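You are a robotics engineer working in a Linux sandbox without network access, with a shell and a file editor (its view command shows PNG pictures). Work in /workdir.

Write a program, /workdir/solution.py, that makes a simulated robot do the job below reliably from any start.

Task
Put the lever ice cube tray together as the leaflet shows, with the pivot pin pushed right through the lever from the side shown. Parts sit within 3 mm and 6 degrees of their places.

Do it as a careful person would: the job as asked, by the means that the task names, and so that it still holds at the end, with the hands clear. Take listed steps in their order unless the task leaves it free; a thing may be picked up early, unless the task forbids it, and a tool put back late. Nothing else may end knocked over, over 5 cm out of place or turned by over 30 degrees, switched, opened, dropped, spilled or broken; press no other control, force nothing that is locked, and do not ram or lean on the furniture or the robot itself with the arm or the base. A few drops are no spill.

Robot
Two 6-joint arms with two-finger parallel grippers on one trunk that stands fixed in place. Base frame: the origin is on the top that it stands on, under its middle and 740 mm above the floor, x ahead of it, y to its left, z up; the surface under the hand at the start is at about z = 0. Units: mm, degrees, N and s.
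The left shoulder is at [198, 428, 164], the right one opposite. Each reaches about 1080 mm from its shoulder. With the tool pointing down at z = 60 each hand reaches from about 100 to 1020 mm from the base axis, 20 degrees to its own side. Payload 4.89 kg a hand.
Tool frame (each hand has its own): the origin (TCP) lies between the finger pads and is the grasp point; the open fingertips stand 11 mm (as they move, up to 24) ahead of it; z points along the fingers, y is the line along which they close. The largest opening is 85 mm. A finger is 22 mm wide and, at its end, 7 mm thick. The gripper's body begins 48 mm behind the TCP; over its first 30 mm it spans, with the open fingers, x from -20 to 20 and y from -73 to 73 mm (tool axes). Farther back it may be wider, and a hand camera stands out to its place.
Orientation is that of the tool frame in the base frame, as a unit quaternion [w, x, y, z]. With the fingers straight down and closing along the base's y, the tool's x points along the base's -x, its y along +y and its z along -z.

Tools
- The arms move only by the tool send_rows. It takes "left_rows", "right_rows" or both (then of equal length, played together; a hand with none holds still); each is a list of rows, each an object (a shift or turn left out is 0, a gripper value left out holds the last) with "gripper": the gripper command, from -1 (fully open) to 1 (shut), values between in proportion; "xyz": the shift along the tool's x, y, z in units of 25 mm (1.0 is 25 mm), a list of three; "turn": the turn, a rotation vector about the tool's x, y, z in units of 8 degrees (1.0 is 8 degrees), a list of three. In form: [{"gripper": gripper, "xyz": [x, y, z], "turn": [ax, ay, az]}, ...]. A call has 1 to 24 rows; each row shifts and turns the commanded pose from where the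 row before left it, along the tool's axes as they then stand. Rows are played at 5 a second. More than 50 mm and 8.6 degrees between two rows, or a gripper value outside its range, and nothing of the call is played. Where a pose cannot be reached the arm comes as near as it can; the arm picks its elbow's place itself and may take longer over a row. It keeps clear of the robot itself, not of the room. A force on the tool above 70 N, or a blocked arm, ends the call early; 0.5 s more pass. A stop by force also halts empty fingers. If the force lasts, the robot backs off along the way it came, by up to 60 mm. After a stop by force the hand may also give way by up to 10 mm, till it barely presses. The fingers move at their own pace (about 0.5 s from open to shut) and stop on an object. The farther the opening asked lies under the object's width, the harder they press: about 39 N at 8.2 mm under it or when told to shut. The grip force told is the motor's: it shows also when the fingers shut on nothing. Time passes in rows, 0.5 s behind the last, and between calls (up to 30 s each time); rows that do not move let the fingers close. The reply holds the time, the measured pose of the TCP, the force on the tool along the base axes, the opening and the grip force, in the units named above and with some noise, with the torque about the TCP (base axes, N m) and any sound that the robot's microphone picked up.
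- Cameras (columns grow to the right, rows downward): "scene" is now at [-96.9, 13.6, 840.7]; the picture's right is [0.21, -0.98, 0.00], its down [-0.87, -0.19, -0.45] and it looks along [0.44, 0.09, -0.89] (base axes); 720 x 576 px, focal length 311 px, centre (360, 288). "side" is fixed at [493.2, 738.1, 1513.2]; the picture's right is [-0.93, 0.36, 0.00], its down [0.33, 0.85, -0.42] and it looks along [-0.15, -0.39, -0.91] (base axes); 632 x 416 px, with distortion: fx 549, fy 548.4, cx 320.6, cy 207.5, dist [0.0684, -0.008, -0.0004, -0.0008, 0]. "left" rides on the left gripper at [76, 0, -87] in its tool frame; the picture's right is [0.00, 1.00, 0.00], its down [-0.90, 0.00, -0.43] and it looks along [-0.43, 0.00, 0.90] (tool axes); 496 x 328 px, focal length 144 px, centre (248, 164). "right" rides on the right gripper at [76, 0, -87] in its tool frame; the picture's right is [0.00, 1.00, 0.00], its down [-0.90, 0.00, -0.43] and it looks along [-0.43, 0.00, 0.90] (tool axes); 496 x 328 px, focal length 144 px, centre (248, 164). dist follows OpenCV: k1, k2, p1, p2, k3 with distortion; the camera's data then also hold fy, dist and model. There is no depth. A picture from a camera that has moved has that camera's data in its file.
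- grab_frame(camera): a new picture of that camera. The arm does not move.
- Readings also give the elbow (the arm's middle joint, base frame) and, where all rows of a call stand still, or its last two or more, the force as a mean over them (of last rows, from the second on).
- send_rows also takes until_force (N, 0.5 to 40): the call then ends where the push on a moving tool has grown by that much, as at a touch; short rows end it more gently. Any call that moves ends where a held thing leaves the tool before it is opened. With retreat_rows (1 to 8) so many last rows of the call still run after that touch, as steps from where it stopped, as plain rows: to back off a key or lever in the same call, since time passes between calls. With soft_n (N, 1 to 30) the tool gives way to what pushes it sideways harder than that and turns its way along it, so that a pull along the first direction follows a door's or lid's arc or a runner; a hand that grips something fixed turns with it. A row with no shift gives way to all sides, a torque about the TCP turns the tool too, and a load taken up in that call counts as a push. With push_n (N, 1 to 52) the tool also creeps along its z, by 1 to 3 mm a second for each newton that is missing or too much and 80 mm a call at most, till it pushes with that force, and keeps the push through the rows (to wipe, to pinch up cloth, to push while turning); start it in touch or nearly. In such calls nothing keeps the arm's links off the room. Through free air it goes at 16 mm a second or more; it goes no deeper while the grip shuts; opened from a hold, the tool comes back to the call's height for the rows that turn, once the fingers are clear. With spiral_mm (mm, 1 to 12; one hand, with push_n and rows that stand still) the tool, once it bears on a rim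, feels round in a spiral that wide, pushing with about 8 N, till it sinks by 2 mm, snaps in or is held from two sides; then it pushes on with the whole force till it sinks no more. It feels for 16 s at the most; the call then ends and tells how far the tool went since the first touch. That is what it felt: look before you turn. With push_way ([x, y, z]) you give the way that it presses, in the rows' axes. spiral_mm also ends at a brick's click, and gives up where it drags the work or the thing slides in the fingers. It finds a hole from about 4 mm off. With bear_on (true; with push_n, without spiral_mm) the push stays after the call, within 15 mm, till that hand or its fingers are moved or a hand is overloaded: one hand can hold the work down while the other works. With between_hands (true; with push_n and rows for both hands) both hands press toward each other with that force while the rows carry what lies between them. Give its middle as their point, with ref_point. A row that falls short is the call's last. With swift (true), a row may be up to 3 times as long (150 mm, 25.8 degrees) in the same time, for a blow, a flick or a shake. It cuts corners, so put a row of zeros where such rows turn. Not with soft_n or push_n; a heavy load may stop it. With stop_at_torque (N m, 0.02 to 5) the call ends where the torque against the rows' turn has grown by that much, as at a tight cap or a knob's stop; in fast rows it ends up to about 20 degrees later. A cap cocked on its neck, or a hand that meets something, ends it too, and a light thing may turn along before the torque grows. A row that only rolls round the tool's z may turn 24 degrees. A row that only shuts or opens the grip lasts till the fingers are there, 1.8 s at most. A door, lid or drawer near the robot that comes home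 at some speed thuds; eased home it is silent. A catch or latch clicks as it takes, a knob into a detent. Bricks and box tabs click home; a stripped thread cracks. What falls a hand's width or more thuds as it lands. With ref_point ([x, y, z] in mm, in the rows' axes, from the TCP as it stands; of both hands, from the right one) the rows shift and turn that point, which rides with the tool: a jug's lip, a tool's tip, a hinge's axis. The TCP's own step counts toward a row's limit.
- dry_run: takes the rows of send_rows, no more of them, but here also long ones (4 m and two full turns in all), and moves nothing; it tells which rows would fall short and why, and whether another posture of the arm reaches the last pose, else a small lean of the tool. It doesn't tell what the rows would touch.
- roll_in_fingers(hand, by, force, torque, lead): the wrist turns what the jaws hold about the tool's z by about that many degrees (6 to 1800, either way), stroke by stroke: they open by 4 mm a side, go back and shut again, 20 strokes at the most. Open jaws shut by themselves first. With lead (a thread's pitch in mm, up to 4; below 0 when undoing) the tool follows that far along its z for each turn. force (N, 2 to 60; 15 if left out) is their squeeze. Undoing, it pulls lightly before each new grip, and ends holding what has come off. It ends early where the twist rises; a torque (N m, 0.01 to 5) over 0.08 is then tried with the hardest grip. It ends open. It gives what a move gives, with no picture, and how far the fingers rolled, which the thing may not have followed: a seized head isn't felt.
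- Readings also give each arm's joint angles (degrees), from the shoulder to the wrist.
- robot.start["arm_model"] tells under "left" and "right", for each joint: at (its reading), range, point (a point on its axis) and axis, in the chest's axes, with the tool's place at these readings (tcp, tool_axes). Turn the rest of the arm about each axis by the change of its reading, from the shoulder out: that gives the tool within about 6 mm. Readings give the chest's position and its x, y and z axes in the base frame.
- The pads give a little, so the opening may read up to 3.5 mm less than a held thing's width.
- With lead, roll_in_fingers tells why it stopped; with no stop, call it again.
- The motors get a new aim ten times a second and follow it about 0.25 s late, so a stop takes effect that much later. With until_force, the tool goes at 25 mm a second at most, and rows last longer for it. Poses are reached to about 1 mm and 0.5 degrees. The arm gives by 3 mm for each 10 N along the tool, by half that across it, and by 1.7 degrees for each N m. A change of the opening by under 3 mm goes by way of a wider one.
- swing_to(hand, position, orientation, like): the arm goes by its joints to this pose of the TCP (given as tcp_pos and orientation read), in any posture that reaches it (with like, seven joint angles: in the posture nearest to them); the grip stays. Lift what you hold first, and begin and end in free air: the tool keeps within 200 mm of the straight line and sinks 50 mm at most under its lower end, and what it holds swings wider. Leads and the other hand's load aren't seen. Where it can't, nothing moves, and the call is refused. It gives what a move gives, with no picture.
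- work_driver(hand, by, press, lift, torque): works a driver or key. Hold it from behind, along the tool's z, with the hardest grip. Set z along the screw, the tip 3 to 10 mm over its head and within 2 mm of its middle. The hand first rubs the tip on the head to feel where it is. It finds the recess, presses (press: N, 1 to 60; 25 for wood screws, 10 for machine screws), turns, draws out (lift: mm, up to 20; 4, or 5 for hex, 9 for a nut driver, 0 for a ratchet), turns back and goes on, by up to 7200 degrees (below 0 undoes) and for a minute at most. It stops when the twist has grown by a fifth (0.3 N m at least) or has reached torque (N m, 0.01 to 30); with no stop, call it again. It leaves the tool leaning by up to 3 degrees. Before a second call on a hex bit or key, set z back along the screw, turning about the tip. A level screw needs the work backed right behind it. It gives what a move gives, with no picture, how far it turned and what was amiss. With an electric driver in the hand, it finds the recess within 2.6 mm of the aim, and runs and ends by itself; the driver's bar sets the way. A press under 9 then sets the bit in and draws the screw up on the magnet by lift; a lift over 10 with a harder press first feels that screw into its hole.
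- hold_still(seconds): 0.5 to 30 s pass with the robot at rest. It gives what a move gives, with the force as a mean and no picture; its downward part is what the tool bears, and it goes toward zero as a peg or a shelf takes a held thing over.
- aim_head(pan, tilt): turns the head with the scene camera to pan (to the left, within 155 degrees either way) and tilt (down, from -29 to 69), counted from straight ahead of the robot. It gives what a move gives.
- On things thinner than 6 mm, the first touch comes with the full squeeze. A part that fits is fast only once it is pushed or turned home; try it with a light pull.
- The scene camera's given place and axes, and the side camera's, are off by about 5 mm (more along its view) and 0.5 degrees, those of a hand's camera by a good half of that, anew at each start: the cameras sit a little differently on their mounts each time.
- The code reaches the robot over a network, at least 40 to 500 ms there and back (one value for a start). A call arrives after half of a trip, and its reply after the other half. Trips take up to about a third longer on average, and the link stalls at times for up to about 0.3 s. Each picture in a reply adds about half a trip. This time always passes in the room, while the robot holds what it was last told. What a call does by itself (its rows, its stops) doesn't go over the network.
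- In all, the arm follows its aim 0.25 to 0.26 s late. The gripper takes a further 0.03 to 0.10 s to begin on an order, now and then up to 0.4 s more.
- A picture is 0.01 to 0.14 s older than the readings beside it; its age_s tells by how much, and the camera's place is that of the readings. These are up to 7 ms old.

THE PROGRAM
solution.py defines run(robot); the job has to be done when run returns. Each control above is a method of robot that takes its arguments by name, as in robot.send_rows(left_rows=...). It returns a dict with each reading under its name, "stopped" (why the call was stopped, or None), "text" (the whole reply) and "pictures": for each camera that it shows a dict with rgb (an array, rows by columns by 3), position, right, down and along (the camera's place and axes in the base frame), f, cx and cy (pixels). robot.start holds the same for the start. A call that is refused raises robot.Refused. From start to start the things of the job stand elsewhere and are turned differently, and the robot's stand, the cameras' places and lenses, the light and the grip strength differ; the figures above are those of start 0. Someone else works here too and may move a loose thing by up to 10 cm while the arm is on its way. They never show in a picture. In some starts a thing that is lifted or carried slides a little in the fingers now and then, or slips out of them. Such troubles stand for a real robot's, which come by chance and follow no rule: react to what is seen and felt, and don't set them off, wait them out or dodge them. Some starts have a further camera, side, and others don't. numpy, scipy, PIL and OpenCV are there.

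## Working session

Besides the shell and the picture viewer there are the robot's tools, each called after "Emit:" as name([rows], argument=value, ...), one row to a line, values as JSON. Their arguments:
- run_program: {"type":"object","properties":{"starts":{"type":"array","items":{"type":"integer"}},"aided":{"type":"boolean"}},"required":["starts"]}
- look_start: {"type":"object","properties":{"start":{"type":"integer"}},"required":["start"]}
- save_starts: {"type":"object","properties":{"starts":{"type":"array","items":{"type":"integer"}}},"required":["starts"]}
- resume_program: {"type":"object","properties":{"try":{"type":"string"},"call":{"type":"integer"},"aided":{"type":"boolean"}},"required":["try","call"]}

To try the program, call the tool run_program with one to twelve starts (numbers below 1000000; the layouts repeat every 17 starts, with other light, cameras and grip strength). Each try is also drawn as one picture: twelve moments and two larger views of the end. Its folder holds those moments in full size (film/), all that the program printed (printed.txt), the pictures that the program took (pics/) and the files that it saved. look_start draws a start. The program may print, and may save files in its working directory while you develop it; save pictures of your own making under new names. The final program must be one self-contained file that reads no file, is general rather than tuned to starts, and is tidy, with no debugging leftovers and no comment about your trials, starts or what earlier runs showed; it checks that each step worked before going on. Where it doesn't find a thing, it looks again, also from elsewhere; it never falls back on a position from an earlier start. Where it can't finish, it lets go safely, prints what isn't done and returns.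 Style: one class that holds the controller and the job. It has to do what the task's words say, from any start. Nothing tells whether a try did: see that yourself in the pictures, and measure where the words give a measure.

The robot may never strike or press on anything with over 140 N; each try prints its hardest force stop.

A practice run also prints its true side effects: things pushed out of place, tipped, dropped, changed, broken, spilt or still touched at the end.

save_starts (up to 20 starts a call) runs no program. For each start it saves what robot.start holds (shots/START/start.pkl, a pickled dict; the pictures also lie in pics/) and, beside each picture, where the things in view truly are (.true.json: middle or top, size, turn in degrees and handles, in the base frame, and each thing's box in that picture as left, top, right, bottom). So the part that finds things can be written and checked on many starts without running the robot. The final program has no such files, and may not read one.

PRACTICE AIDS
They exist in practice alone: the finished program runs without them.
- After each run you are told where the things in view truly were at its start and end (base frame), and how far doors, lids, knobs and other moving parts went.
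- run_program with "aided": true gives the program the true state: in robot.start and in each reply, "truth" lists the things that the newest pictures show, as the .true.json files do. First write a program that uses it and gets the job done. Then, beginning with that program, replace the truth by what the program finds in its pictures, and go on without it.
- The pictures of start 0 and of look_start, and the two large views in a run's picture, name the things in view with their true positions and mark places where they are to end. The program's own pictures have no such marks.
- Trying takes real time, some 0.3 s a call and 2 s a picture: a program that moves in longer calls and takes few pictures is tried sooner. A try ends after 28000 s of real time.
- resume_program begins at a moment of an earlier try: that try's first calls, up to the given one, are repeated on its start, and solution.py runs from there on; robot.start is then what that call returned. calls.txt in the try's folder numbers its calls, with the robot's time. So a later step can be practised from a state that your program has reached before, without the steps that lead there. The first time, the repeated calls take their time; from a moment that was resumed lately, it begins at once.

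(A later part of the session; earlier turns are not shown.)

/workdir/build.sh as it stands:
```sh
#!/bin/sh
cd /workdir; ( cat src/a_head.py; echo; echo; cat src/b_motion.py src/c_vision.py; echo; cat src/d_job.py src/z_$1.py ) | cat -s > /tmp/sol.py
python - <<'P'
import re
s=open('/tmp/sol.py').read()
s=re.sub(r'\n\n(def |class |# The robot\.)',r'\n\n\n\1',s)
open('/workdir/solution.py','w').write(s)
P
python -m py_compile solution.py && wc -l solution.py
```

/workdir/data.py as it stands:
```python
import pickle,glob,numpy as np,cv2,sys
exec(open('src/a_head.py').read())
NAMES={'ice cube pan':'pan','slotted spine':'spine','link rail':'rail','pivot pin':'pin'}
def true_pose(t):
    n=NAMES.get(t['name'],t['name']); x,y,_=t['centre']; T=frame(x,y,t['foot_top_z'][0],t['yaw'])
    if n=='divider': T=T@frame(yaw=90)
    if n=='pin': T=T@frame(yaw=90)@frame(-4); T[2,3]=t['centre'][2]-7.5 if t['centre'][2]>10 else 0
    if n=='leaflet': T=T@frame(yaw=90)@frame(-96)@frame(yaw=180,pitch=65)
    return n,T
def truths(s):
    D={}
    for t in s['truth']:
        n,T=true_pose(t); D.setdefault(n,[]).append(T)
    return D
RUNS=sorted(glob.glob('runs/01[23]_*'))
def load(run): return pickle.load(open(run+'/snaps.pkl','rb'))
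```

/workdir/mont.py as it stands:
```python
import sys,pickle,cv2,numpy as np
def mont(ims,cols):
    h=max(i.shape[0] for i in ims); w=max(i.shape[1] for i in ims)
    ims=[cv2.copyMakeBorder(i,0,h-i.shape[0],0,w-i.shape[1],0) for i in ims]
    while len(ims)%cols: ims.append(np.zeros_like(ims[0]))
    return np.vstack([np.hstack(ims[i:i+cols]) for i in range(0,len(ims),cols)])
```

View /workdir/runs/027_start109/film.png

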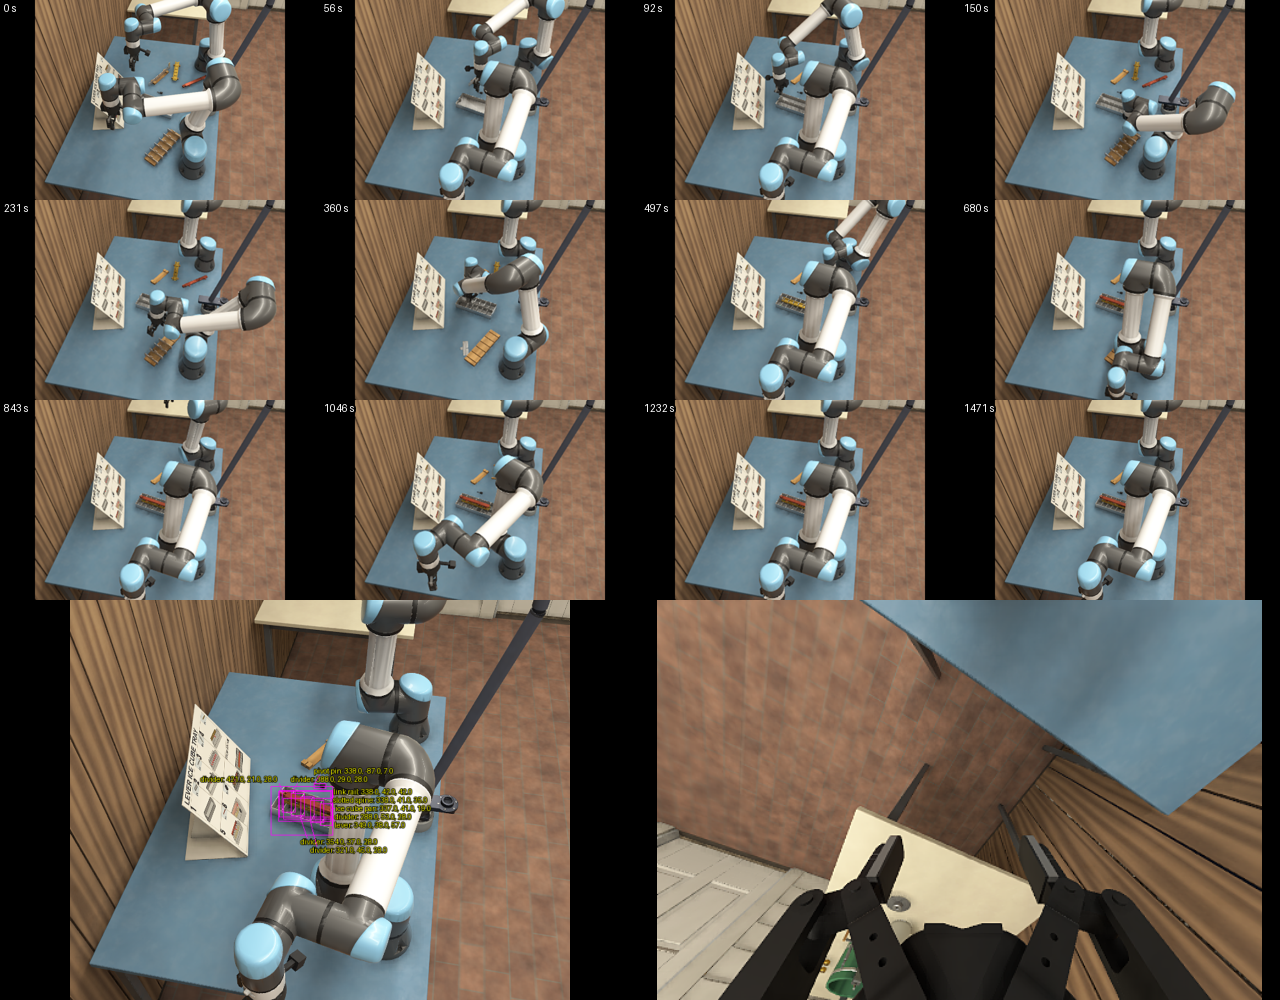

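```bash
cd /workdir; awk '$2>=480 && $2<=800' runs/027_start109/calls.txt | awk '{printf "%s:%s:%s ", $1,$2,substr($4,1,4)} END{print ""}' | fold -w 200; ls runs/027_start109/pics | sed -n '90,160p' | tr '\n' ' '; cat src/z_debug.py; cat mkexp.py
```

```text
333:482.2:send 334:483.6:send 335:483.9:dry_ 336:488.2:send 337:488.3:grab 338:489.2:dry_ 339:490.5:send 340:491.9:send 341:493.2:send 342:494.6:send 343:496.6:send 344:498.1:send 345:499.6:send 346:4
99.8:dry_ 347:503.2:send 348:503.3:grab 349:503.7:dry_ 350:504.9:send 351:505.9:send 352:507.2:send 353:508.6:send 354:510.0:send 355:512.5:send 356:513.8:send 357:513.9:dry_ 358:515.1:send 359:515.1:
grab 360:515.5:dry_ 361:516.7:send 362:517.7:send 363:518.9:send 364:521.2:send 365:522.6:send 366:522.7:dry_ 367:523.8:send 368:523.9:grab 369:524.3:dry_ 370:525.5:send 371:526.4:send 372:527.8:send 
373:529.2:send 374:530.6:send 375:533.0:send 376:533.9:send 377:535.3:send 378:536.5:send 379:537.5:send 380:538.6:send 381:538.8:dry_ 382:539.9:send 383:541.3:send 384:542.7:send 385:544.0:send 386:5
45.0:send 387:545.1:dry_ 388:546.2:send 389:546.3:grab 390:546.9:dry_ 391:548.0:send 392:549.4:send 393:550.8:send 394:552.2:send 395:554.4:send 396:555.9:send 397:557.6:send 398:557.7:dry_ 399:558.9:
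send 400:559.0:grab 401:559.4:dry_ 402:560.6:send 403:561.6:send 404:562.9:send 405:564.3:send 406:565.7:send 407:568.2:send 408:569.7:send 409:569.8:dry_ 410:571.0:send 411:571.1:grab 412:571.5:dry_ 
413:572.6:send 414:573.6:send 415:575.0:send 416:576.4:send 417:577.7:send 418:580.6:send 419:581.6:send 420:583.3:send 421:584.1:send 422:585.1:send 423:586.5:send 424:586.5:dry_ 425:587.7:send 426:5
88.8:send 427:590.2:send 428:592.0:send 429:593.0:send 430:593.1:dry_ 431:594.2:send 432:594.3:grab 433:594.9:dry_ 434:596.1:send 435:597.5:send 436:598.8:send 437:600.8:send 438:601.8:send 439:603.4:
send 440:606.4:send 441:607.7:send 442:609.1:send 443:610.0:dry_ 444:612.6:send 445:612.7:grab 446:612.9:dry_ 447:618.3:send 448:619.5:send 449:619.7:dry_ 450:625.0:send 451:625.1:grab 452:625.3:dry_ 
453:627.5:send 454:627.5:grab 455:627.8:dry_ 456:633.1:send 457:635.1:send 458:635.2:dry_ 459:640.6:send 460:640.6:grab 461:640.8:dry_ 462:643.0:send 463:643.0:grab 464:644.9:dry_ 465:650.4:send 466:6
52.4:send 467:652.6:dry_ 468:655.1:send 469:655.2:grab 470:655.9:dry_ 471:656.9:send 472:657.0:grab 473:658.0:dry_ 474:659.0:send 475:659.1:grab 476:661.1:dry_ 477:662.3:send 478:663.7:send 479:665.1:
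send 480:667.0:send 481:668.0:send 482:669.2:send 483:670.6:send 484:672.0:dry_ 485:673.2:send 486:673.3:grab 487:676.1:dry_ 488:677.2:send 489:678.4:send 490:679.8:send 491:681.8:send 492:683.4:send 
493:684.6:send 494:686.0:send 495:687.6:dry_ 496:688.8:send 497:688.8:grab 498:690.9:dry_ 499:692.0:send 500:693.4:send 501:694.8:send 502:696.7:send 503:697.7:send 504:698.7:send 505:700.1:send 506:7
01.3:dry_ 507:702.5:send 508:702.5:grab 509:703.6:dry_ 510:707.3:send 511:707.4:grab 512:707.6:dry_ 513:709.8:send 514:709.8:grab 515:710.0:dry_ 516:715.4:send 517:717.4:send 518:717.5:dry_ 519:722.9:
send 520:722.9:grab 521:723.1:dry_ 522:725.3:send 523:725.3:grab 524:726.2:dry_ 525:731.5:send 526:733.5:send 527:733.7:dry_ 528:738.3:send 529:738.4:grab 530:738.6:dry_ 531:744.0:send 532:747.1:send 
533:747.2:grab 534:747.4:dry_ 535:753.6:send 536:754.8:send 537:754.9:dry_ 538:759.5:send 539:759.5:grab 540:759.7:dry_ 541:765.1:send 542:768.5:send 543:768.5:grab 544:769.6:dry_ 545:775.0:send 546:7
76.2:send 547:776.4:dry_ 548:781.9:send 549:782.7:send 550:782.8:grab 551:783.0:dry_ 552:788.4:send 553:789.9:send 554:790.1:dry_ 555:795.6:send 556:796.4:send 557:796.5:grab 
353_right.png 362_right.json 362_right.png 380_right.json 380_right.png 392_right.json 392_right.png 403_right.json 403_right.png 413_right.json 413_right.png 434_right.json 434_right.png 446_right.json 446_right.png 457_right.json 457_right.png 479_right.json 479_right.png 493_right.json 493_right.png 499_left.json 499_left.png 502_left.json 502_left.png 508_right.json 508_right.png 511_right.json 511_right.png 518_left.json 518_left.png 521_left.json 521_left.png 524_left.json 524_left.png 535_left.json 535_left.png 547_left.json 547_left.png 558_left.json 558_left.png 561_left.json 561_left.png 564_left.json 564_left.png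 571_right.json 571_right.png 574_right.json 574_right.png 580_left.json 580_left.png 584_left.json 584_left.png 591_right.json 591_right.png 595_right.json 595_right.png 602_left.json 602_left.png 609_right.json 609_right.png 616_left.json 616_left.png 619_left.json 619_left.png 622_left.json 622_left.png 625_left.json 625_left.png 628_left.json 628_left.png 

DROPS = {}

def run(robot):
    import pickle, sys, functools, traceback, time
    np.set_printoptions(precision=1, suppress=True, linewidth=200)
    NAMES = {'ice cube pan': 'pan', 'slotted spine': 'spine', 'link rail': 'rail', 'pivot pin': 'pin'}
    job = TrayJob(robot)
    snaps, log, stack, last = [], [], [], {'truth': None}
    out = sys.stdout
    sys.stdout = open('log.txt', 'w')

    def true_pose(t):
        n = NAMES.get(t['name'], t['name']); x, y, _ = t['centre']; T = frame(x, y, t['foot_top_z'][0], t['yaw'])
        if n == 'divider': T = T @ frame(yaw=90)
        if n == 'pin': T = T @ frame(yaw=90) @ frame(-4)
        if n == 'leaflet': T = T @ frame(yaw=90) @ frame(-96) @ frame(yaw=180, pitch=65)
        return n, T

    def versus(name, P):
        C = [(true_pose(t)[1], t) for t in last['truth'] or [] if true_pose(t)[0] == name]
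        if not C or P is None: return ''
        T, t = min(C, key=lambda c: np.linalg.norm((c[0] - P)[:2, 3])); d = inverse(T) @ P
        return f"err {d[:3, 3]} {wrap(heading(P) - heading(T), 360 if name in ('spine', 'lever', 'pin') else 180):.1f} tilt {t['tilt']}"

    def say(*a): print(f"{job.state['t']:4.0f}", ' ' * len(stack), *a, flush=True)

    def wrapper(name, report):
        inner = getattr(job, name)

        def outer(*a, **k):
            stack.append(name)
            try: r = inner(*a, **k)
            finally: stack.pop()
            text = report(r, *a, **k)
            if text: say(name, text)
            return r
        setattr(job, name, outer)

    plain = job.call

    def call(control, **k):
        r = plain(control, **k)
        if r.get('truth') is not None and control == 'grab_frame': last['truth'] = r['truth']
        log.append(dict(control=control, args=k, tag='/'.join(stack), reply={a: b for a, b in r.items() if a != 'pictures'}))
        if control == 'grab_frame':
            h = k['camera']; L = job.load[h]
            snaps.append(dict(tag='/'.join(stack), hand=h, pic=r['pictures'][h], tool=job.tool(h), width=job.width(h), t=job.state['t'],
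                              truth=r.get('truth'), mount=job.mount[h], known=dict(job.known), load=L and (L.name, L.grip)))
            if L and r.get('truth'):
                E = job.tool(h) @ inverse(L.grip); x = EXTENT[L.name]
                c = apply(E, [(x[0] + x[1]) / 2, 0, x[5] / 2])
                C = [t for t in r['truth'] if true_pose(t)[0] == L.name]
                if C:
                    t = min(C, key=lambda t: np.linalg.norm(t['centre'] - c)); d = (t['centre'] - c) @ E[:3, :3]
                    if np.abs(d).max() > 1.5: say('INHAND', L.name, d, 'tilt', t['tilt'])
        elif (r['stopped'] and 'changed' not in r['stopped']) or r.get('sound'):
            say('STOP', '/'.join(stack), r['stopped'], r.get('sound'))
        return r
    job.call = call

    rng = np.random.default_rng(int(robot.start['pictures']['scene']['rgb'].sum()))
    CHANCE = DROPS
    chances = {n: list(c) for n, c in CHANCE.items()}
    real_pick = job.pick

    def pick(plan):
        ok = real_pick(plan)
        c = chances.get(plan.name)
        if ok and c and rng.random() < c.pop(0):
            h = plan.hand
            d = rng.normal(size=2) * rng.choice([1, 3, 8]); turn = rng.normal(size=2) * 2
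            job.shift(h, frame(*d, rng.uniform(-12, 10)) @ job.tool(h) @ frame(yaw=turn[0], roll=turn[1]))
            job.load[h] = None
            job.set_opening(h, plan.opening)
            r = job.call('send_rows', **{h + '_rows': [{}] * 5})
            say('TESTDROP', plan.name, d, [(t['centre'], t['yaw'], t['tilt']) for t in r.get('truth') or [] if true_pose(t)[0] == plan.name and (t['tilt'] > 4 or plan.name != 'divider')])
            return False
        return ok
    job.pick = pick

    def placed(r, plan):
        text = f'{plan.name} {r}'
        return text

    def inhand(r, plan):
        s = job.state; h = plan.hand
        d = inverse(job.known['pan'] @ plan.seat @ plan.grip) @ job.tool(h)
        return f"{plan.name} {r} off {d[:3, 3]} F {np.array(s[h + '_ft_force']) @ job.tool(h)[:3, :3]} w {job.width(h)}"

    wrapper('search', lambda r, n, v, near=None: f'{n} {r[1]:.2f} {versus(n, r[0])}' if near is None or r[1] < FOUND[n] else '')
    wrapper('align', lambda r, n, *a, **k: f'{n} {r[1]:.2f} {versus(n, r[0])} #{len(snaps) - 1}')
    wrapper('fit', lambda r, n, *a, **k: f'cal {r[1]:.2f} {len(a[1])} {versus(n, r[0])}' if k.get('calibrate') else '')
    wrapper('go', lambda r, h, T, *a, **k: '' if r else f'FAIL {h} {T[:3, 3]} {heading(T):.0f}')
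    wrapper('locate', lambda r, h, n, y: '' if r else f'{n} {r}')
    wrapper('seek', lambda r, n, *a: str(n))
    wrapper('pick', lambda r, p: f'{p.hand} {p.name} {r} grip {p.grip[:3, 3]} x {p.grip[:3, 0]} w {job.width(p.hand)}')
    wrapper('approach', lambda r, p, o: f'{r} {o[:2, 3]}' if not r or o[:2, 3].any() else '')
    wrapper('lower_in', inhand); wrapper('push_in', inhand)
    wrapper('pivot_place', lambda r, h: str(r))
    wrapper('touch_down', lambda r, *a: f'{r:.1f}')
    wrapper('offset_in_tray', lambda r, h, n, *s: f'{n} {None if r is None else (r[:2, 3], round(heading(r), 1))}')
    wrapper('seated', placed); wrapper('put_back', placed)
    wrapper('lay_aside', lambda r, h, n, *a: f'{h} {n} {r} {job.known[n][:3, 3]}')
    wrapper('locate_fallen', lambda r, h, n: f'{n} {r} {job.known[n][:3, 3]} x {job.known[n][:3, 0] * 10} z {job.known[n][:3, 2] * 10} ' + str([(t['centre'], t['yaw'], t['tilt']) for t in last['truth'] or [] if true_pose(t)[0] == n and t['tilt'] > 10]))
    wrapper('fit_outline', lambda r, *a: f'{r[1]:.2f} #{len(snaps) - 1}')
    for n in ('inspect', 'park', 'use', 'release', 'take', 'settle'): wrapper(n, lambda *a, **k: '')
    try:
        job.run()
    except Exception:
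        print(traceback.format_exc())
    finally:
        r = robot.grab_frame(camera='scene')
        T = {true_pose(t)[0]: t for t in r.get('truth') or []}
        if 'pan' in T:
            P = job.known['pan']; c = np.array(T['pan']['centre'])
            say('END', [(n, ((t['centre'] - c) @ P[:3, :3]).round(1).tolist(), round(wrap(t['yaw'] - T['pan']['yaw'], 180)), t['tilt']) for n, t in T.items() if n in ('spine', 'rail', 'lever', 'pin')])
        say('cpu', time.process_time())
        pickle.dump(snaps, open('snaps.pkl', 'wb')); pickle.dump(log, open('log.pkl', 'wb'))
        sys.stdout.close(); sys.stdout = out
        print([l for l in open('log.txt') if l.startswith(('The tray', 'Not done', 'Traceback'))])
"""mkexp.py RUN snap body.py : builds solution.py that restores the job's state at a snap and runs an experiment."""
import pickle,sys,base64,subprocess,numpy as np
run,k,body=sys.argv[1],int(sys.argv[2]),sys.argv[3]
S=pickle.load(open(f'runs/{run}/snaps.pkl','rb')); s=S[k]
st=pickle.load(open(f"shots/{int(run.split('start')[1])%17}/start.pkl",'rb'))
L=pickle.load(open(f'runs/{run}/log.pkl','rb'))
mount={x['hand']:x['mount'].tolist() for x in S[:k+1]}
d=dict(known={a:b.tolist() for a,b in s['known'].items()},mount=mount,hand=s['hand'],load=s['load'] and (s['load'][0],s['load'][1].tolist()),arm_model=st['arm_model'])
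subprocess.run(['./build.sh','final'])
src=open('solution.py').read().rsplit('def run(robot):',1)[0]
src+=f'''
def restore(robot):
    D={d!r}
    robot.start.setdefault('arm_model',D['arm_model'])
    job=TrayJob(robot)
    job.known={{a:np.array(b) for a,b in D['known'].items()}}; job.mount.update({{a:np.array(b) for a,b in D['mount'].items()}})
    job.calibrated=set(D['mount']); job.perch={{}}
    np.set_printoptions(precision=1,suppress=True,linewidth=200)
    return job,D
'''+open(body).read()
open('solution.py','w').write(src)
print([l for l in open(f'runs/{run}/calls.txt') if f"{s['t']:.1f}" in l or f"{s['t']:.2f}" in l], s['t'], s['tag'])
```

```bash
cd /workdir; ./build.sh debug; ls runs/027_start109/pics/*.png | sed -n '38,56p' | xargs -n1 basename | tr '\n' ' '; python3 - <<'E'
import cv2,glob,numpy as np,json
fs=sorted(glob.glob('runs/027_start109/pics/*.png'))
fs=[f for f in fs if 335<=int(f.split('/')[-1][:3].split('_')[0])<=515]
print(fs)
ims=[]
for f in fs[:16]:
    im=cv2.imread(f); cv2.putText(im,f.split('/')[-1],(5,20),0,0.6,(255,255,255),2); ims.append(im)
while len(ims)%4: ims.append(ims[0]*0)
cv2.imwrite('v/a.png',np.vstack([np.hstack(ims[i:i+4]) for i in range(0,len(ims),4)]))
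E
```

```text
1504 solution.py
297_left.png 311_left.png 315_left.png 318_left.png 321_left.png 324_left.png 333_left.png 353_right.png 362_right.png 380_right.png 392_right.png 403_right.png 413_right.png 434_right.png 446_right.png 457_right.png 479_right.png 493_right.png 499_left.png ['runs/027_start109/pics/353_right.png', 'runs/027_start109/pics/362_right.png', 'runs/027_start109/pics/380_right.png', 'runs/027_start109/pics/392_right.png', 'runs/027_start109/pics/403_right.png', 'runs/027_start109/pics/413_right.png', 'runs/027_start109/pics/434_right.png', 'runs/027_start109/pics/446_right.png', 'runs/027_start109/pics/457_right.png', 'runs/027_start109/pics/479_right.png', 'runs/027_start109/pics/493_right.png', 'runs/027_start109/pics/499_left.png', 'runs/027_start109/pics/502_left.png', 'runs/027_start109/pics/508_right.png', 'runs/027_start109/pics/511_right.png']
```

View /workdir/v/a.png

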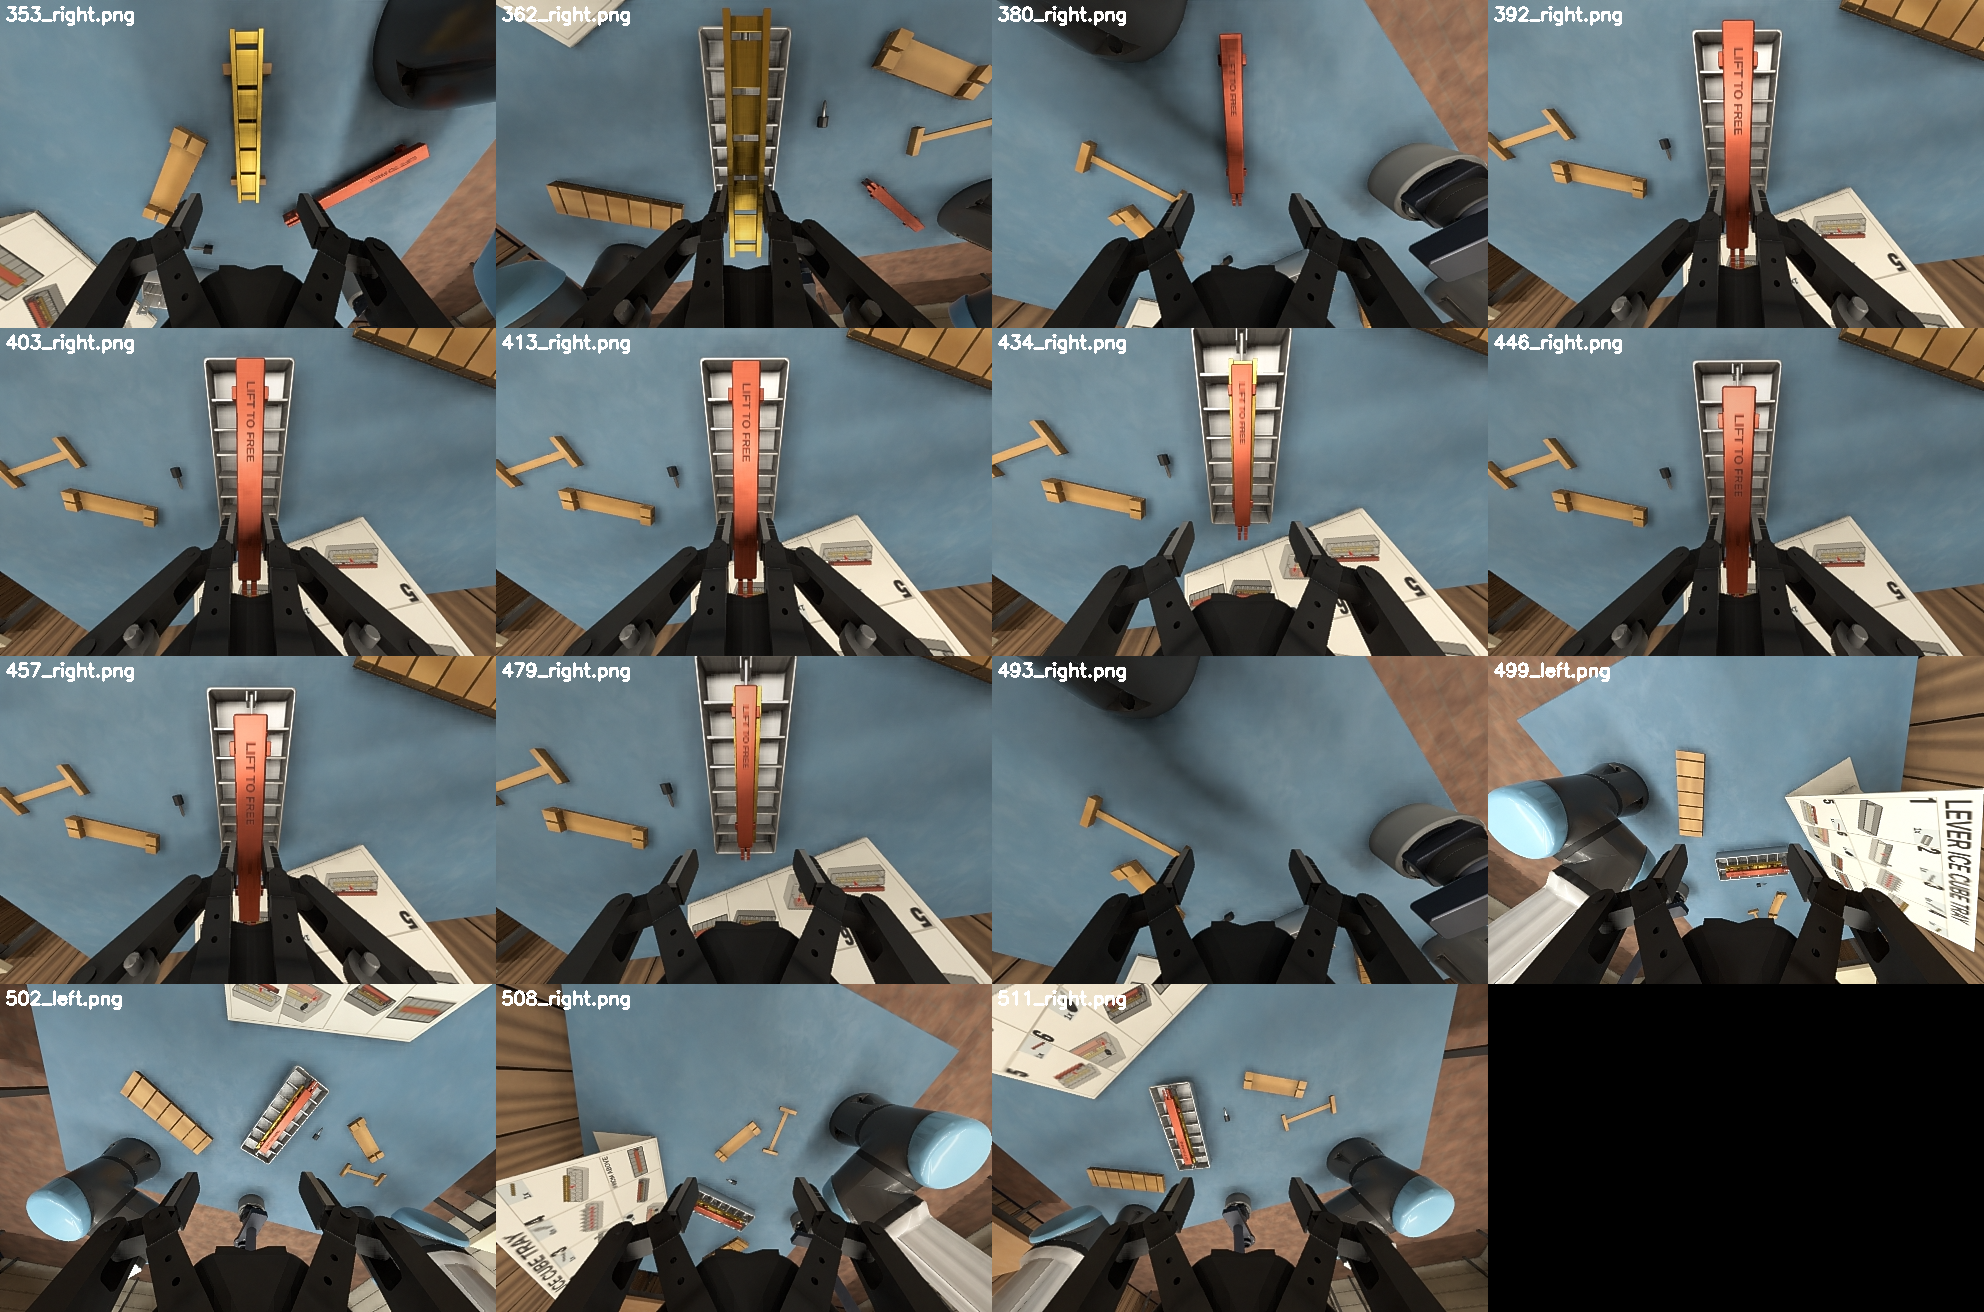

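Emit:
run_program(starts=[109], aided=true)

```text
start 109: the program ran to its end; ended at 516 s after 367 calls; force stops 0; side effects: none; picture: runs/028_start109/film.png
truly, at the start (base frame, mm): ice cube pan middle [336.0, 40.0, 19.0], turned -13.0 degrees; slotted spine middle [366.0, -237.0, 36.0], turned -119.0 degrees; divider middle [288.0, 421.0, 29.0], turned -118.0 degrees; divider middle [269.0, 383.0, 29.0], turned -118.0 degrees; divider middle [249.0, 346.0, 29.0], turned -118.0 degrees; divider middle [230.0, 309.0, 29.0], turned -118.0 degrees; divider middle [210.0, 272.0, 29.0], turned -118.0 degrees; divider middle [191.0, 235.0, 29.0], turned -118.0 degrees; link rail middle [259.0, -309.0, 18.0], turned -88.0 degrees; lever middle [112.0, -233.0, 10.0], turned 40.0 degrees; pivot pin middle [338.0, -87.0, 7.0], turned -97.0 degrees; leaflet middle [645.0, 59.0, 133.0], turned -76.0 degrees; spine stand middle [366.0, -237.0, 8.0], turned -119.0 degrees; divider stand middle [240.0, 328.0, 9.0], turned -118.0 degrees
truly, at the end (base frame, mm): ice cube pan middle [337.0, 41.0, 19.0], turned -13.0 degrees; slotted spine middle [337.0, 41.0, 35.0], turned -13.0 degrees; divider middle [420.0, 21.0, 28.0], turned 167.0 degrees; divider middle [386.0, 29.0, 28.0], turned 167.0 degrees; divider middle [353.0, 37.0, 28.0], turned 167.0 degrees; divider middle [320.0, 45.0, 28.0], turned 167.0 degrees; divider middle [287.0, 53.0, 28.0], turned 167.0 degrees; divider middle [254.0, 61.0, 28.0], turned 167.0 degrees; link rail middle [337.0, 42.0, 42.0], turned -13.0 degrees; lever middle [352.0, 38.0, 57.0], turned -13.0 degrees; pivot pin middle [441.0, 13.0, 58.0], turned -14.0 degrees
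['The tray is assembled.\n']
```

```bash
cd /workdir; cat attempts.py; for n in 019 022 023; do python3 attempts.py $n; done; grep -h "INHAND" runs/0{19,22,23,28}_*/log.txt | awk '{print $3}' | sort | uniq -c; grep "INHAND \(lever\|rail\|spine\|pin\)" runs/0{19,22,23,28}_*/log.txt | cut -c1-120 | head -70
```

```text
import glob,re,sys,collections
for f in sorted(glob.glob('runs/*/log.txt')):
    if f[5:8]<sys.argv[1]: continue
    n=0; grip=''; L=open(f).read().split('\n'); hand=[]
    for i,l in enumerate(L):
        if ' pick ' in l and 'True' in l: n=0; grip=l.split('grip')[1].split(' w ')[0]; hand=[]
        if 'approach True' in l: n+=1
        if 'INHAND' in l: hand.append(l.split('INHAND')[1].split(None,1)[1])
        m=re.search(r'lower_in (\w+) (\w+) off (\[.*?\])',l)
        if m and n>(m[1]=='lever')*2:
            res=next((x.split('seated')[1] for x in L[i:i+12] if 'seated' in x),'')
            print(f[5:16],m[1],m[2],'n',n,m[3],res,'| grip',re.sub(r'\s+',' ',grip),'|',hand[:1],hand[-1:])
019_start34 divider True n 2 [ 1.7  0.1 -9.6]  divider True | grip  [-0.7 0. 52.1] x [ 1. -0. -0.] | ['[ 0.1 -0.1 -6. ] tilt 1'] ['[ 0.1  0.3 -9.6] tilt 0']
019_start34 lever True n 3 [ 2.6 -0.6 -0.9]  lever True | grip  [30.7 -0. 27.4] x [ 1. -0. -0.2] | ['[ 0.2 -0.2 -2. ] tilt 15'] ['[ 0.2 -0.2 -2. ] tilt 15']
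019_start37 rail True n 2 [-0.5  0.  -6.1]  rail True | grip  [ 0.9 0. 17.2] x [-1. 0. -0.] | ['[-0.3  0.2 -6.2] tilt 0'] ['[-0.1 -0.3 -6. ] tilt 0']
019_start39 divider False n 8 [  6.7  -0.4 -81.2]  divider True | grip  [-0.2 0. 50.8] x [ 1. -0. -0.] | ['[  0.7   0.1 -10. ] tilt 1'] ['[ -6.2   0.4 -12.5] tilt 20']
019_start41 spine True n 2 [ 3.2  0.1 -6.1]  spine True | grip  [ 4.5 0. 26.7] x [ 1. -0. -0.] | ['[ 0.3 -0.4 -5.9] tilt 0'] ['[ 0.2 -0.  -5.7] tilt 0']
019_start44 divider True n 2 [  3.1  -0.4 -12.1]  divider True | grip  [ 0.3 -0. 50.5] x [ 1. -0. -0.] | ['[  0.   -0.  -11.4] tilt 1'] ['[ -0.1  -0.3 -12.3] tilt 1']
022_start49 divider False n 8 [ 57.    0.2 -58.9]  | grip  [-16.3 0. 52.6] x [ 0.8 -0. 0.6] | ['[ 4.7  1.  -4.6] tilt 33'] ['[ 11.3   0.6 -10. ] tilt 19']
022_start50 lever True n 3 [ 1.5  0.  -1.9]  lever True | grip  [83. -0. 27.2] x [ 0.9 -0. -0.5] | ['[-0.4  0.3 -3.1] tilt 33'] ['[-0.2  0.5 -6.3] tilt 36']
022_start51 rail True n 6 [ -4.1  -0.  -11.9]  rail False | grip  [ 1.3 0. 24.8] x [-1. 0. -0.] | ['[-0.2 -0.3  8.7] tilt 5'] ['[-0.3  0.2  4.3] tilt 0']
022_start51 rail True n 4 [ -1.2  -1.6 -14.8]  rail False | grip  [ 0.1 0. 17. ] x [-1. 0. -0.] | ['[ 5.4 -0.1  0.8] tilt 1'] ['[5.2 0.1 1.3] tilt 1']
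022_start51 rail True n 6 [ -3.5   0.8 -11.3]  rail True | grip  [-0.8 0. 25.6] x [-1. 0. -0.] | ['[-1.  -0.5  8.3] tilt 4'] ['[-1.2 -0.2  4.9] tilt 1']
022_start56 lever True n 5 [-1.2  1.4 -1.8]  lever True | grip  [73.6 0. 27.3] x [-1. 0. 0.2] | [] []
023_start49 lever True n 3 [ 1.2 -1.2 -5. ]  lever True | grip  [-4. -0. 25.3] x [ 1. -0. -0.] | ['[-0.1  0.2 -4.9] tilt 1'] ['[ 0.1 -0.4 -4.1] tilt 0']
023_start61 lever True n 3 [ 0.8  0.1 -0.4]  lever True | grip  [-4.5 0. 26.2] x [ 1. -0. -0.] | [] []
023_start64 divider True n 1 [ 0.8 -1.  -4.7]  divider True | grip  [-3.7 0. 51.3] x [-1. 0. -0.2] | [] []
023_start64 lever True n 3 [ 2.9 -0.6 -2. ]  lever True | grip  [34.3 -0. 27.1] x [ 0.9 -0. -0.3] | ['[-0.1  0.3 -1.6] tilt 24'] ['[-0.  -0.2 -1.8] tilt 25']
023_start69 lever True n 3 [-0.4 -0.5 -0.5]  lever True | grip  [ 1.5 0. 27.3] x [-1. 0. 0.2] | ['[-1.6 -0.3  0.2] tilt 10'] ['[-1.8 -0.1  0.4] tilt 15']
022_start49 divider False n 8 [ 57.    0.2 -58.9]  | grip  [-16.3 0. 52.6] x [ 0.8 -0. 0.6] | ['[ 4.7  1.  -4.6] tilt 33'] ['[ 11.3   0.6 -10. ] tilt 19']
022_start50 lever True n 3 [ 1.5  0.  -1.9]  lever True | grip  [83. -0. 27.2] x [ 0.9 -0. -0.5] | ['[-0.4  0.3 -3.1] tilt 33'] ['[-0.2  0.5 -6.3] tilt 36']
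022_start51 rail True n 6 [ -4.1  -0.  -11.9]  rail False | grip  [ 1.3 0. 24.8] x [-1. 0. -0.] | ['[-0.2 -0.3  8.7] tilt 5'] ['[-0.3  0.2  4.3] tilt 0']
022_start51 rail True n 4 [ -1.2  -1.6 -14.8]  rail False | grip  [ 0.1 0. 17. ] x [-1. 0. -0.] | ['[ 5.4 -0.1  0.8] tilt 1'] ['[5.2 0.1 1.3] tilt 1']
022_start51 rail True n 6 [ -3.5   0.8 -11.3]  rail True | grip  [-0.8 0. 25.6] x [-1. 0. -0.] | ['[-1.  -0.5  8.3] tilt 4'] ['[-1.2 -0.2  4.9] tilt 1']
022_start56 lever True n 5 [-1.2  1.4 -1.8]  lever True | grip  [73.6 0. 27.3] x [-1. 0. 0.2] | [] []
023_start49 lever True n 3 [ 1.2 -1.2 -5. ]  lever True | grip  [-4. -0. 25.3] x [ 1. -0. -0.] | ['[-0.1  0.2 -4.9] tilt 1'] ['[ 0.1 -0.4 -4.1] tilt 0']
023_start61 lever True n 3 [ 0.8  0.1 -0.4]  lever True | grip  [-4.5 0. 26.2] x [ 1. -0. -0.] | [] []
023_start64 divider True n 1 [ 0.8 -1.  -4.7]  divider True | grip  [-3.7 0. 51.3] x [-1. 0. -0.2] | [] []
023_start64 lever True n 3 [ 2.9 -0.6 -2. ]  lever True | grip  [34.3 -0. 27.1] x [ 0.9 -0. -0.3] | ['[-0.1  0.3 -1.6] tilt 24'] ['[-0.  -0.2 -1.8] tilt 25']
023_start69 lever True n 3 [-0.4 -0.5 -0.5]  lever True | grip  [ 1.5 0. 27.3] x [-1. 0. 0.2] | ['[-1.6 -0.3  0.2] tilt 10'] ['[-1.8 -0.1  0.4] tilt 15']
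023_start49 lever True n 3 [ 1.2 -1.2 -5. ]  lever True | grip  [-4. -0. 25.3] x [ 1. -0. -0.] | ['[-0.1  0.2 -4.9] tilt 1'] ['[ 0.1 -0.4 -4.1] tilt 0']
023_start61 lever True n 3 [ 0.8  0.1 -0.4]  lever True | grip  [-4.5 0. 26.2] x [ 1. -0. -0.] | [] []
023_start64 divider True n 1 [ 0.8 -1.  -4.7]  divider True | grip  [-3.7 0. 51.3] x [-1. 0. -0.2] | [] []
023_start64 lever True n 3 [ 2.9 -0.6 -2. ]  lever True | grip  [34.3 -0. 27.1] x [ 0.9 -0. -0.3] | ['[-0.1  0.3 -1.6] tilt 24'] ['[-0.  -0.2 -1.8] tilt 25']
023_start69 lever True n 3 [-0.4 -0.5 -0.5]  lever True | grip  [ 1.5 0. 27.3] x [-1. 0. 0.2] | ['[-1.6 -0.3  0.2] tilt 10'] ['[-1.8 -0.1  0.4] tilt 15']
     52 divider
     19 lever
     14 pin
     25 rail
     11 spine
runs/019_start34/log.txt: 544      INHAND lever [ 0.2 -0.2 -2. ] tilt 15
runs/019_start37/log.txt:  90      INHAND spine [ 0.4  0.  -3.5] tilt 0
runs/019_start37/log.txt: 576      INHAND rail [-0.3  0.2 -6.2] tilt 0
runs/019_start37/log.txt: 589      INHAND rail [-0.1  0.3 -5.9] tilt 0
runs/019_start37/log.txt: 601      INHAND rail [-0.1 -0.3 -6. ] tilt 0
runs/019_start37/log.txt: 710      INHAND pin [ 0.3 -0.2 -2.2] tilt 88
runs/019_start37/log.txt: 717    INHAND pin [ 0.4  0.  -2.4] tilt 88
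runs/019_start37/log.txt: 720    INHAND pin [-0.2  0.  -2.2] tilt 88
runs/019_start38/log.txt: 417      INHAND lever [-0.9 -0.   3.6] tilt 5
runs/019_start39/log.txt:  73      INHAND spine [ 1.  -0.2 -3.6] tilt 0
runs/019_start40/log.txt: 471      INHAND lever [3.1 0.5 0.9] tilt 6
runs/019_start40/log.txt: 481      INHAND lever [ 3.1 -0.3  0.9] tilt 5
runs/019_start41/log.txt: 102      INHAND spine [ 0.3 -0.4 -5.9] tilt 0
runs/019_start41/log.txt: 115      INHAND spine [-0.2 -0.3 -5.7] tilt 0
runs/019_start41/log.txt: 128      INHAND spine [ 0.2 -0.  -5.7] tilt 0
runs/019_start41/log.txt: 466      INHAND rail [-0.4  0.1 -2. ] tilt 13
runs/019_start41/log.txt: 504      INHAND lever [-1.  -0.4 -2.8] tilt 14
runs/019_start43/log.txt: 386      INHAND rail [ 0.5 -0.4 -4.5] tilt 0
runs/019_start43/log.txt: 536      INHAND pin [ 0.9 -0.2  2.6] tilt 96
runs/019_start43/log.txt: 543    INHAND pin [ 1.  -0.1  1.8] tilt 94
runs/019_start43/log.txt: 546    INHAND pin [ 1.2 -0.5  2.4] tilt 94
runs/019_start43/log.txt: 559      INHAND pin [0.9 0.3 2.3] tilt 94
runs/019_start43/log.txt: 561      INHAND pin [0.6 0.4 2. ] tilt 94
runs/019_start43/log.txt: 562      INHAND pin [0.4 0.  1.6] tilt 94
runs/019_start43/log.txt: 570    INHAND pin [ 0.6 -0.1  2.1] tilt 94
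runs/019_start44/log.txt: 584    INHAND pin [0.2 0.1 1.7] tilt 90
runs/019_start45/log.txt:  92      INHAND spine [-0.2 -0.7 -3.2] tilt 0
runs/019_start45/log.txt: 495      INHAND lever [-0.5  0.  -2.8] tilt 35
runs/022_start37/log.txt:  91      INHAND spine [-0.4 -0.3 -6.2] tilt 0
runs/022_start37/log.txt: 502      INHAND rail [-0.2 -0.2 -1.8] tilt 0
runs/022_start37/log.txt: 585      INHAND lever [-0.   0.8 -6.2] tilt 34
runs/022_start50/log.txt: 482      INHAND lever [-0.4  0.3 -3.1] tilt 33
runs/022_start50/log.txt: 495      INHAND lever [-0.2  0.5 -6.3] tilt 36
runs/022_start51/log.txt: 530      INHAND rail [-0.2 -0.3  8.7] tilt 5
runs/022_start51/log.txt: 542      INHAND rail [-0.7  0.2  8.5] tilt 3
runs/022_start51/log.txt: 556      INHAND rail [-0.2 -0.5  8.2] tilt 2
runs/022_start51/log.txt: 569      INHAND rail [-0.4  0.5  8.5] tilt 3
runs/022_start51/log.txt: 583      INHAND rail [-0.2 -0.1  4. ] tilt 1
runs/022_start51/log.txt: 596      INHAND rail [-0.3 -0.5  4.2] tilt 0
runs/022_start51/log.txt: 608      INHAND rail [-0.3  0.2  4.3] tilt 0
runs/022_start51/log.txt: 638      INHAND rail [ 5.4 -0.1  0.8] tilt 1
runs/022_start51/log.txt: 651      INHAND rail [ 4.9 -0.6  0.6] tilt 0
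runs/022_start51/log.txt: 662      INHAND rail [ 5.6 -0.   1.5] tilt 0
runs/022_start51/log.txt: 674      INHAND rail [4.9 0.1 0.9] tilt 1
runs/022_start51/log.txt: 686      INHAND rail [5.2 0.1 1.3] tilt 1
runs/022_start51/log.txt: 743      INHAND rail [-1.  -0.5  8.3] tilt 4
runs/022_start51/log.txt: 757      INHAND rail [-0.3 -0.3  7.8] tilt 2
runs/022_start51/log.txt: 769      INHAND rail [-0.4 -0.5  7.5] tilt 2
runs/022_start51/log.txt: 782      INHAND rail [-1.  -0.3  8. ] tilt 2
runs/022_start51/log.txt: 796      INHAND rail [-0.7  0.2  8. ] tilt 2
runs/022_start51/log.txt: 809      INHAND rail [-0.9 -0.1  4.8] tilt 0
runs/022_start51/log.txt: 822      INHAND rail [-1.2 -0.2  4.9] tilt 1
runs/022_start51/log.txt: 861      INHAND lever [ 0.7 -0.4 -4.8] tilt 15
runs/022_start52/log.txt:  86      INHAND spine [-0.7  0.6 -8.4] tilt 0
runs/023_start49/log.txt:  82      INHAND spine [-0.7 -0.4 -6.8] tilt 0
runs/023_start49/log.txt: 487      INHAND lever [-0.1  0.2 -4.9] tilt 1
runs/023_start49/log.txt: 497      INHAND lever [-0.8  0.2 -3.9] tilt 0
runs/023_start49/log.txt: 506      INHAND lever [ 0.1 -0.4 -4.1] tilt 0
runs/023_start62/log.txt:  89      INHAND spine [-0.2  0.  -8.8] tilt 0
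runs/023_start64/log.txt: 580      INHAND lever [-0.1  0.3 -1.6] tilt 24
runs/023_start64/log.txt: 596      INHAND lever [-0.  -0.2 -1.8] tilt 25
runs/023_start69/log.txt: 177      INHAND spine [ 0.6 -0.3 -3.4] tilt 0
runs/023_start69/log.txt: 606      INHAND lever [-1.6 -0.3  0.2] tilt 10
runs/023_start69/log.txt: 618      INHAND lever [-1.9 -0.1  1.8] tilt 15
runs/023_start69/log.txt: 631      INHAND lever [-1.8 -0.1  0.4] tilt 15
runs/023_start70/log.txt: 530    INHAND pin [ 1.5  0.4 -0.4] tilt 89
runs/023_start70/log.txt: 534    INHAND pin [1.5 0.  0. ] tilt 90
runs/023_start70/log.txt: 536    INHAND pin [1.5 0.5 0.2] tilt 90
runs/028_start109/log.txt: 448      INHAND lever [-1.3  0.2 -1.7] tilt 15
```

```bash
cd /workdir; cat vt.py; sed -n 1,40p t_lever.py; cat show.py; python3 - <<'E'
import pickle
S=pickle.load(open('runs/028_start109/snaps.pkl','rb'))
for i,s in enumerate(S):
    if s['load']: print(i,s['tag'],s['load'][0],[t for t in s['truth'] if s['load'][0] in t['name']][:1])
E
```

```text
from data import *
import time
src=''.join(open(f'src/{n}.py').read() for n in('a_head','b_motion','c_vision'))
exec(src)
class R: start=pickle.load(open('shots/0/start.pkl','rb'))
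np.set_printoptions(precision=2,suppress=True,linewidth=190)
def job(): return TrayJob(R)
def view(j,s): return j.make_view(s['hand'],s['pic'],s['tool'],s['width'])
def bias(s): return np.array(s['pic']['position'])-(s['tool']@CAMERA)[:3,3]
def err(P,T,period=180,b=0):
    P=P.copy(); P[:3,3]+=b
    d=inverse(T)@P; return np.array([d[0,3],d[1,3],d[2,3],wrap(heading(P)-heading(T),period)])
def draw(j,v,s,name,pose,k=3,im=None,col=(0,255,0)):
    if im is None: im=cv2.resize(s['pic']['rgb'][...,::-1],None,fx=k,fy=k,interpolation=cv2.INTER_CUBIC)
    for u in j.project(v,apply(pose,j.stroke_samples(STROKES[name])[0])): cv2.circle(im,tuple(int(a) for a in np.clip((u+.5)*k-.5,-9,9999).round()),0,col,2)
    return im
import pickle,glob,sys,numpy as np
from types import SimpleNamespace
import solution as s
from solution import *
np.set_printoptions(precision=1,suppress=True,linewidth=200)
st=pickle.load(open('shots/0/start.pkl','rb'))
job=TrayJob(SimpleNamespace(start=st))
for run in sorted(glob.glob('runs/019_*')+glob.glob('runs/016_*')):
    S=pickle.load(open(run+'/snaps.pkl','rb'))
    I=[i for i,x in enumerate(S) if x['tag'].startswith('push_in/approach')][:1]+[i for i,x in enumerate(S) if 'offset_in_tray' in x['tag']][-1:]
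    for i in I:
        x=S[i]; job.mount[x['hand']]=x['mount']
        v=job.make_view(x['hand'],x['pic'],x['tool'],x['width'])
        pan,sh=job.align('pan',[x['known']['pan']],[v])
        seat=frame(15.5,0,47)
        pose,share=job.align('lever',[pan@seat],[v],9,11,4)
        t=[t for t in x['truth'] if t['name']=='lever'][0]
        off=inverse(pan@seat)@pose
        true=(np.array(t['centre'])-(pan@seat)[:3,3])@pan[:3,:3]
        print(run[5:],i,f'{sh:.2f} {share:.2f}','off',off[:2,3],f'{heading(off):.1f}','true',true[:2],f"{wrap(t['yaw']-heading(pan),180):.1f}",'fork',apply(off,[92,0,0])[1].round(1))
import sys,pickle,cv2,numpy as np
from mont import mont
S=pickle.load(open(sys.argv[1]+'/snaps.pkl','rb'))
idx=[int(a) for a in sys.argv[3:]] or range(len(S))
ims=[]
for i in idx:
    s=S[i]; im=s['pic']['rgb'][...,::-1].copy()
    cv2.putText(im,f"{i} {s['hand'][0]} {s['tag']}",(4,14),0,.5,(0,255,255)); ims.append(im)
cv2.imwrite('v/a.png',mont(ims,int(sys.argv[2])))
print(len(S))
11 lower_in/approach/locate/inspect spine [{'name': 'slotted spine', 'centre': [301.0, 46.0, 158.0], 'size': [242.0, 3.0, 62.0], 'yaw': -13.0, 'tilt': 0, 'foot_top_z': [127.0, 190.0]}]
19 lower_in/approach/locate/inspect divider [{'name': 'divider', 'centre': [288.0, 420.0, 29.0], 'size': [3.0, 95.0, 48.0], 'yaw': -118.0, 'tilt': 0, 'foot_top_z': [5.0, 53.0]}]
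21 lower_in/approach/locate/inspect divider [{'name': 'divider', 'centre': [288.0, 420.0, 29.0], 'size': [3.0, 95.0, 48.0], 'yaw': -118.0, 'tilt': 0, 'foot_top_z': [5.0, 53.0]}]
23 lower_in/approach/locate/inspect divider [{'name': 'divider', 'centre': [288.0, 419.0, 29.0], 'size': [3.0, 95.0, 48.0], 'yaw': -118.0, 'tilt': 0, 'foot_top_z': [5.0, 53.0]}]
25 lower_in/approach/locate/inspect divider [{'name': 'divider', 'centre': [288.0, 419.0, 29.0], 'size': [3.0, 95.0, 48.0], 'yaw': -118.0, 'tilt': 0, 'foot_top_z': [5.0, 53.0]}]
27 lower_in/approach/locate/inspect divider [{'name': 'divider', 'centre': [288.0, 420.0, 29.0], 'size': [3.0, 95.0, 48.0], 'yaw': -118.0, 'tilt': 0, 'foot_top_z': [5.0, 53.0]}]
29 lower_in/approach/locate/inspect divider [{'name': 'divider', 'centre': [326.0, -15.0, 136.0], 'size': [3.0, 95.0, 48.0], 'yaw': 166.0, 'tilt': 1, 'foot_top_z': [111.0, 160.0]}]
33 lower_in/approach/locate/inspect rail [{'name': 'link rail', 'centre': [311.0, 46.0, 140.0], 'size': [192.0, 30.0, 11.0], 'yaw': -14.0, 'tilt': 1, 'foot_top_z': [134.0, 146.0]}]
35 lower_in/approach/locate/inspect lever [{'name': 'lever', 'centre': [336.0, 40.0, 133.0], 'size': [206.0, 30.0, 19.0], 'yaw': -13.0, 'tilt': 10, 'foot_top_z': [106.0, 160.0]}]
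36 lower_in/approach/locate/inspect lever [{'name': 'lever', 'centre': [334.0, 40.0, 134.0], 'size': [206.0, 30.0, 19.0], 'yaw': -14.0, 'tilt': 15, 'foot_top_z': [99.0, 170.0]}]
39 push_in/approach/locate/inspect pin [{'name': 'slotted spine', 'centre': [337.0, 41.0, 35.0], 'size': [242.0, 3.0, 62.0], 'yaw': -13.0, 'tilt': 0, 'foot_top_z': [4.0, 66.0]}]
40 push_in/pivot_place pin [{'name': 'slotted spine', 'centre': [337.0, 41.0, 35.0], 'size': [242.0, 3.0, 62.0], 'yaw': -13.0, 'tilt': 0, 'foot_top_z': [4.0, 66.0]}]
41 push_in/pivot_place pin [{'name': 'slotted spine', 'centre': [337.0, 41.0, 35.0], 'size': [242.0, 3.0, 62.0], 'yaw': -13.0, 'tilt': 1, 'foot_top_z': [4.0, 66.0]}]
42 push_in/pivot_place pin [{'name': 'slotted spine', 'centre': [337.0, 41.0, 35.0], 'size': [242.0, 3.0, 62.0], 'yaw': -13.0, 'tilt': 1, 'foot_top_z': [4.0, 66.0]}]
43 push_in/pivot_place pin [{'name': 'slotted spine', 'centre': [337.0, 41.0, 35.0], 'size': [242.0, 3.0, 62.0], 'yaw': -13.0, 'tilt': 1, 'foot_top_z': [4.0, 66.0]}]
```

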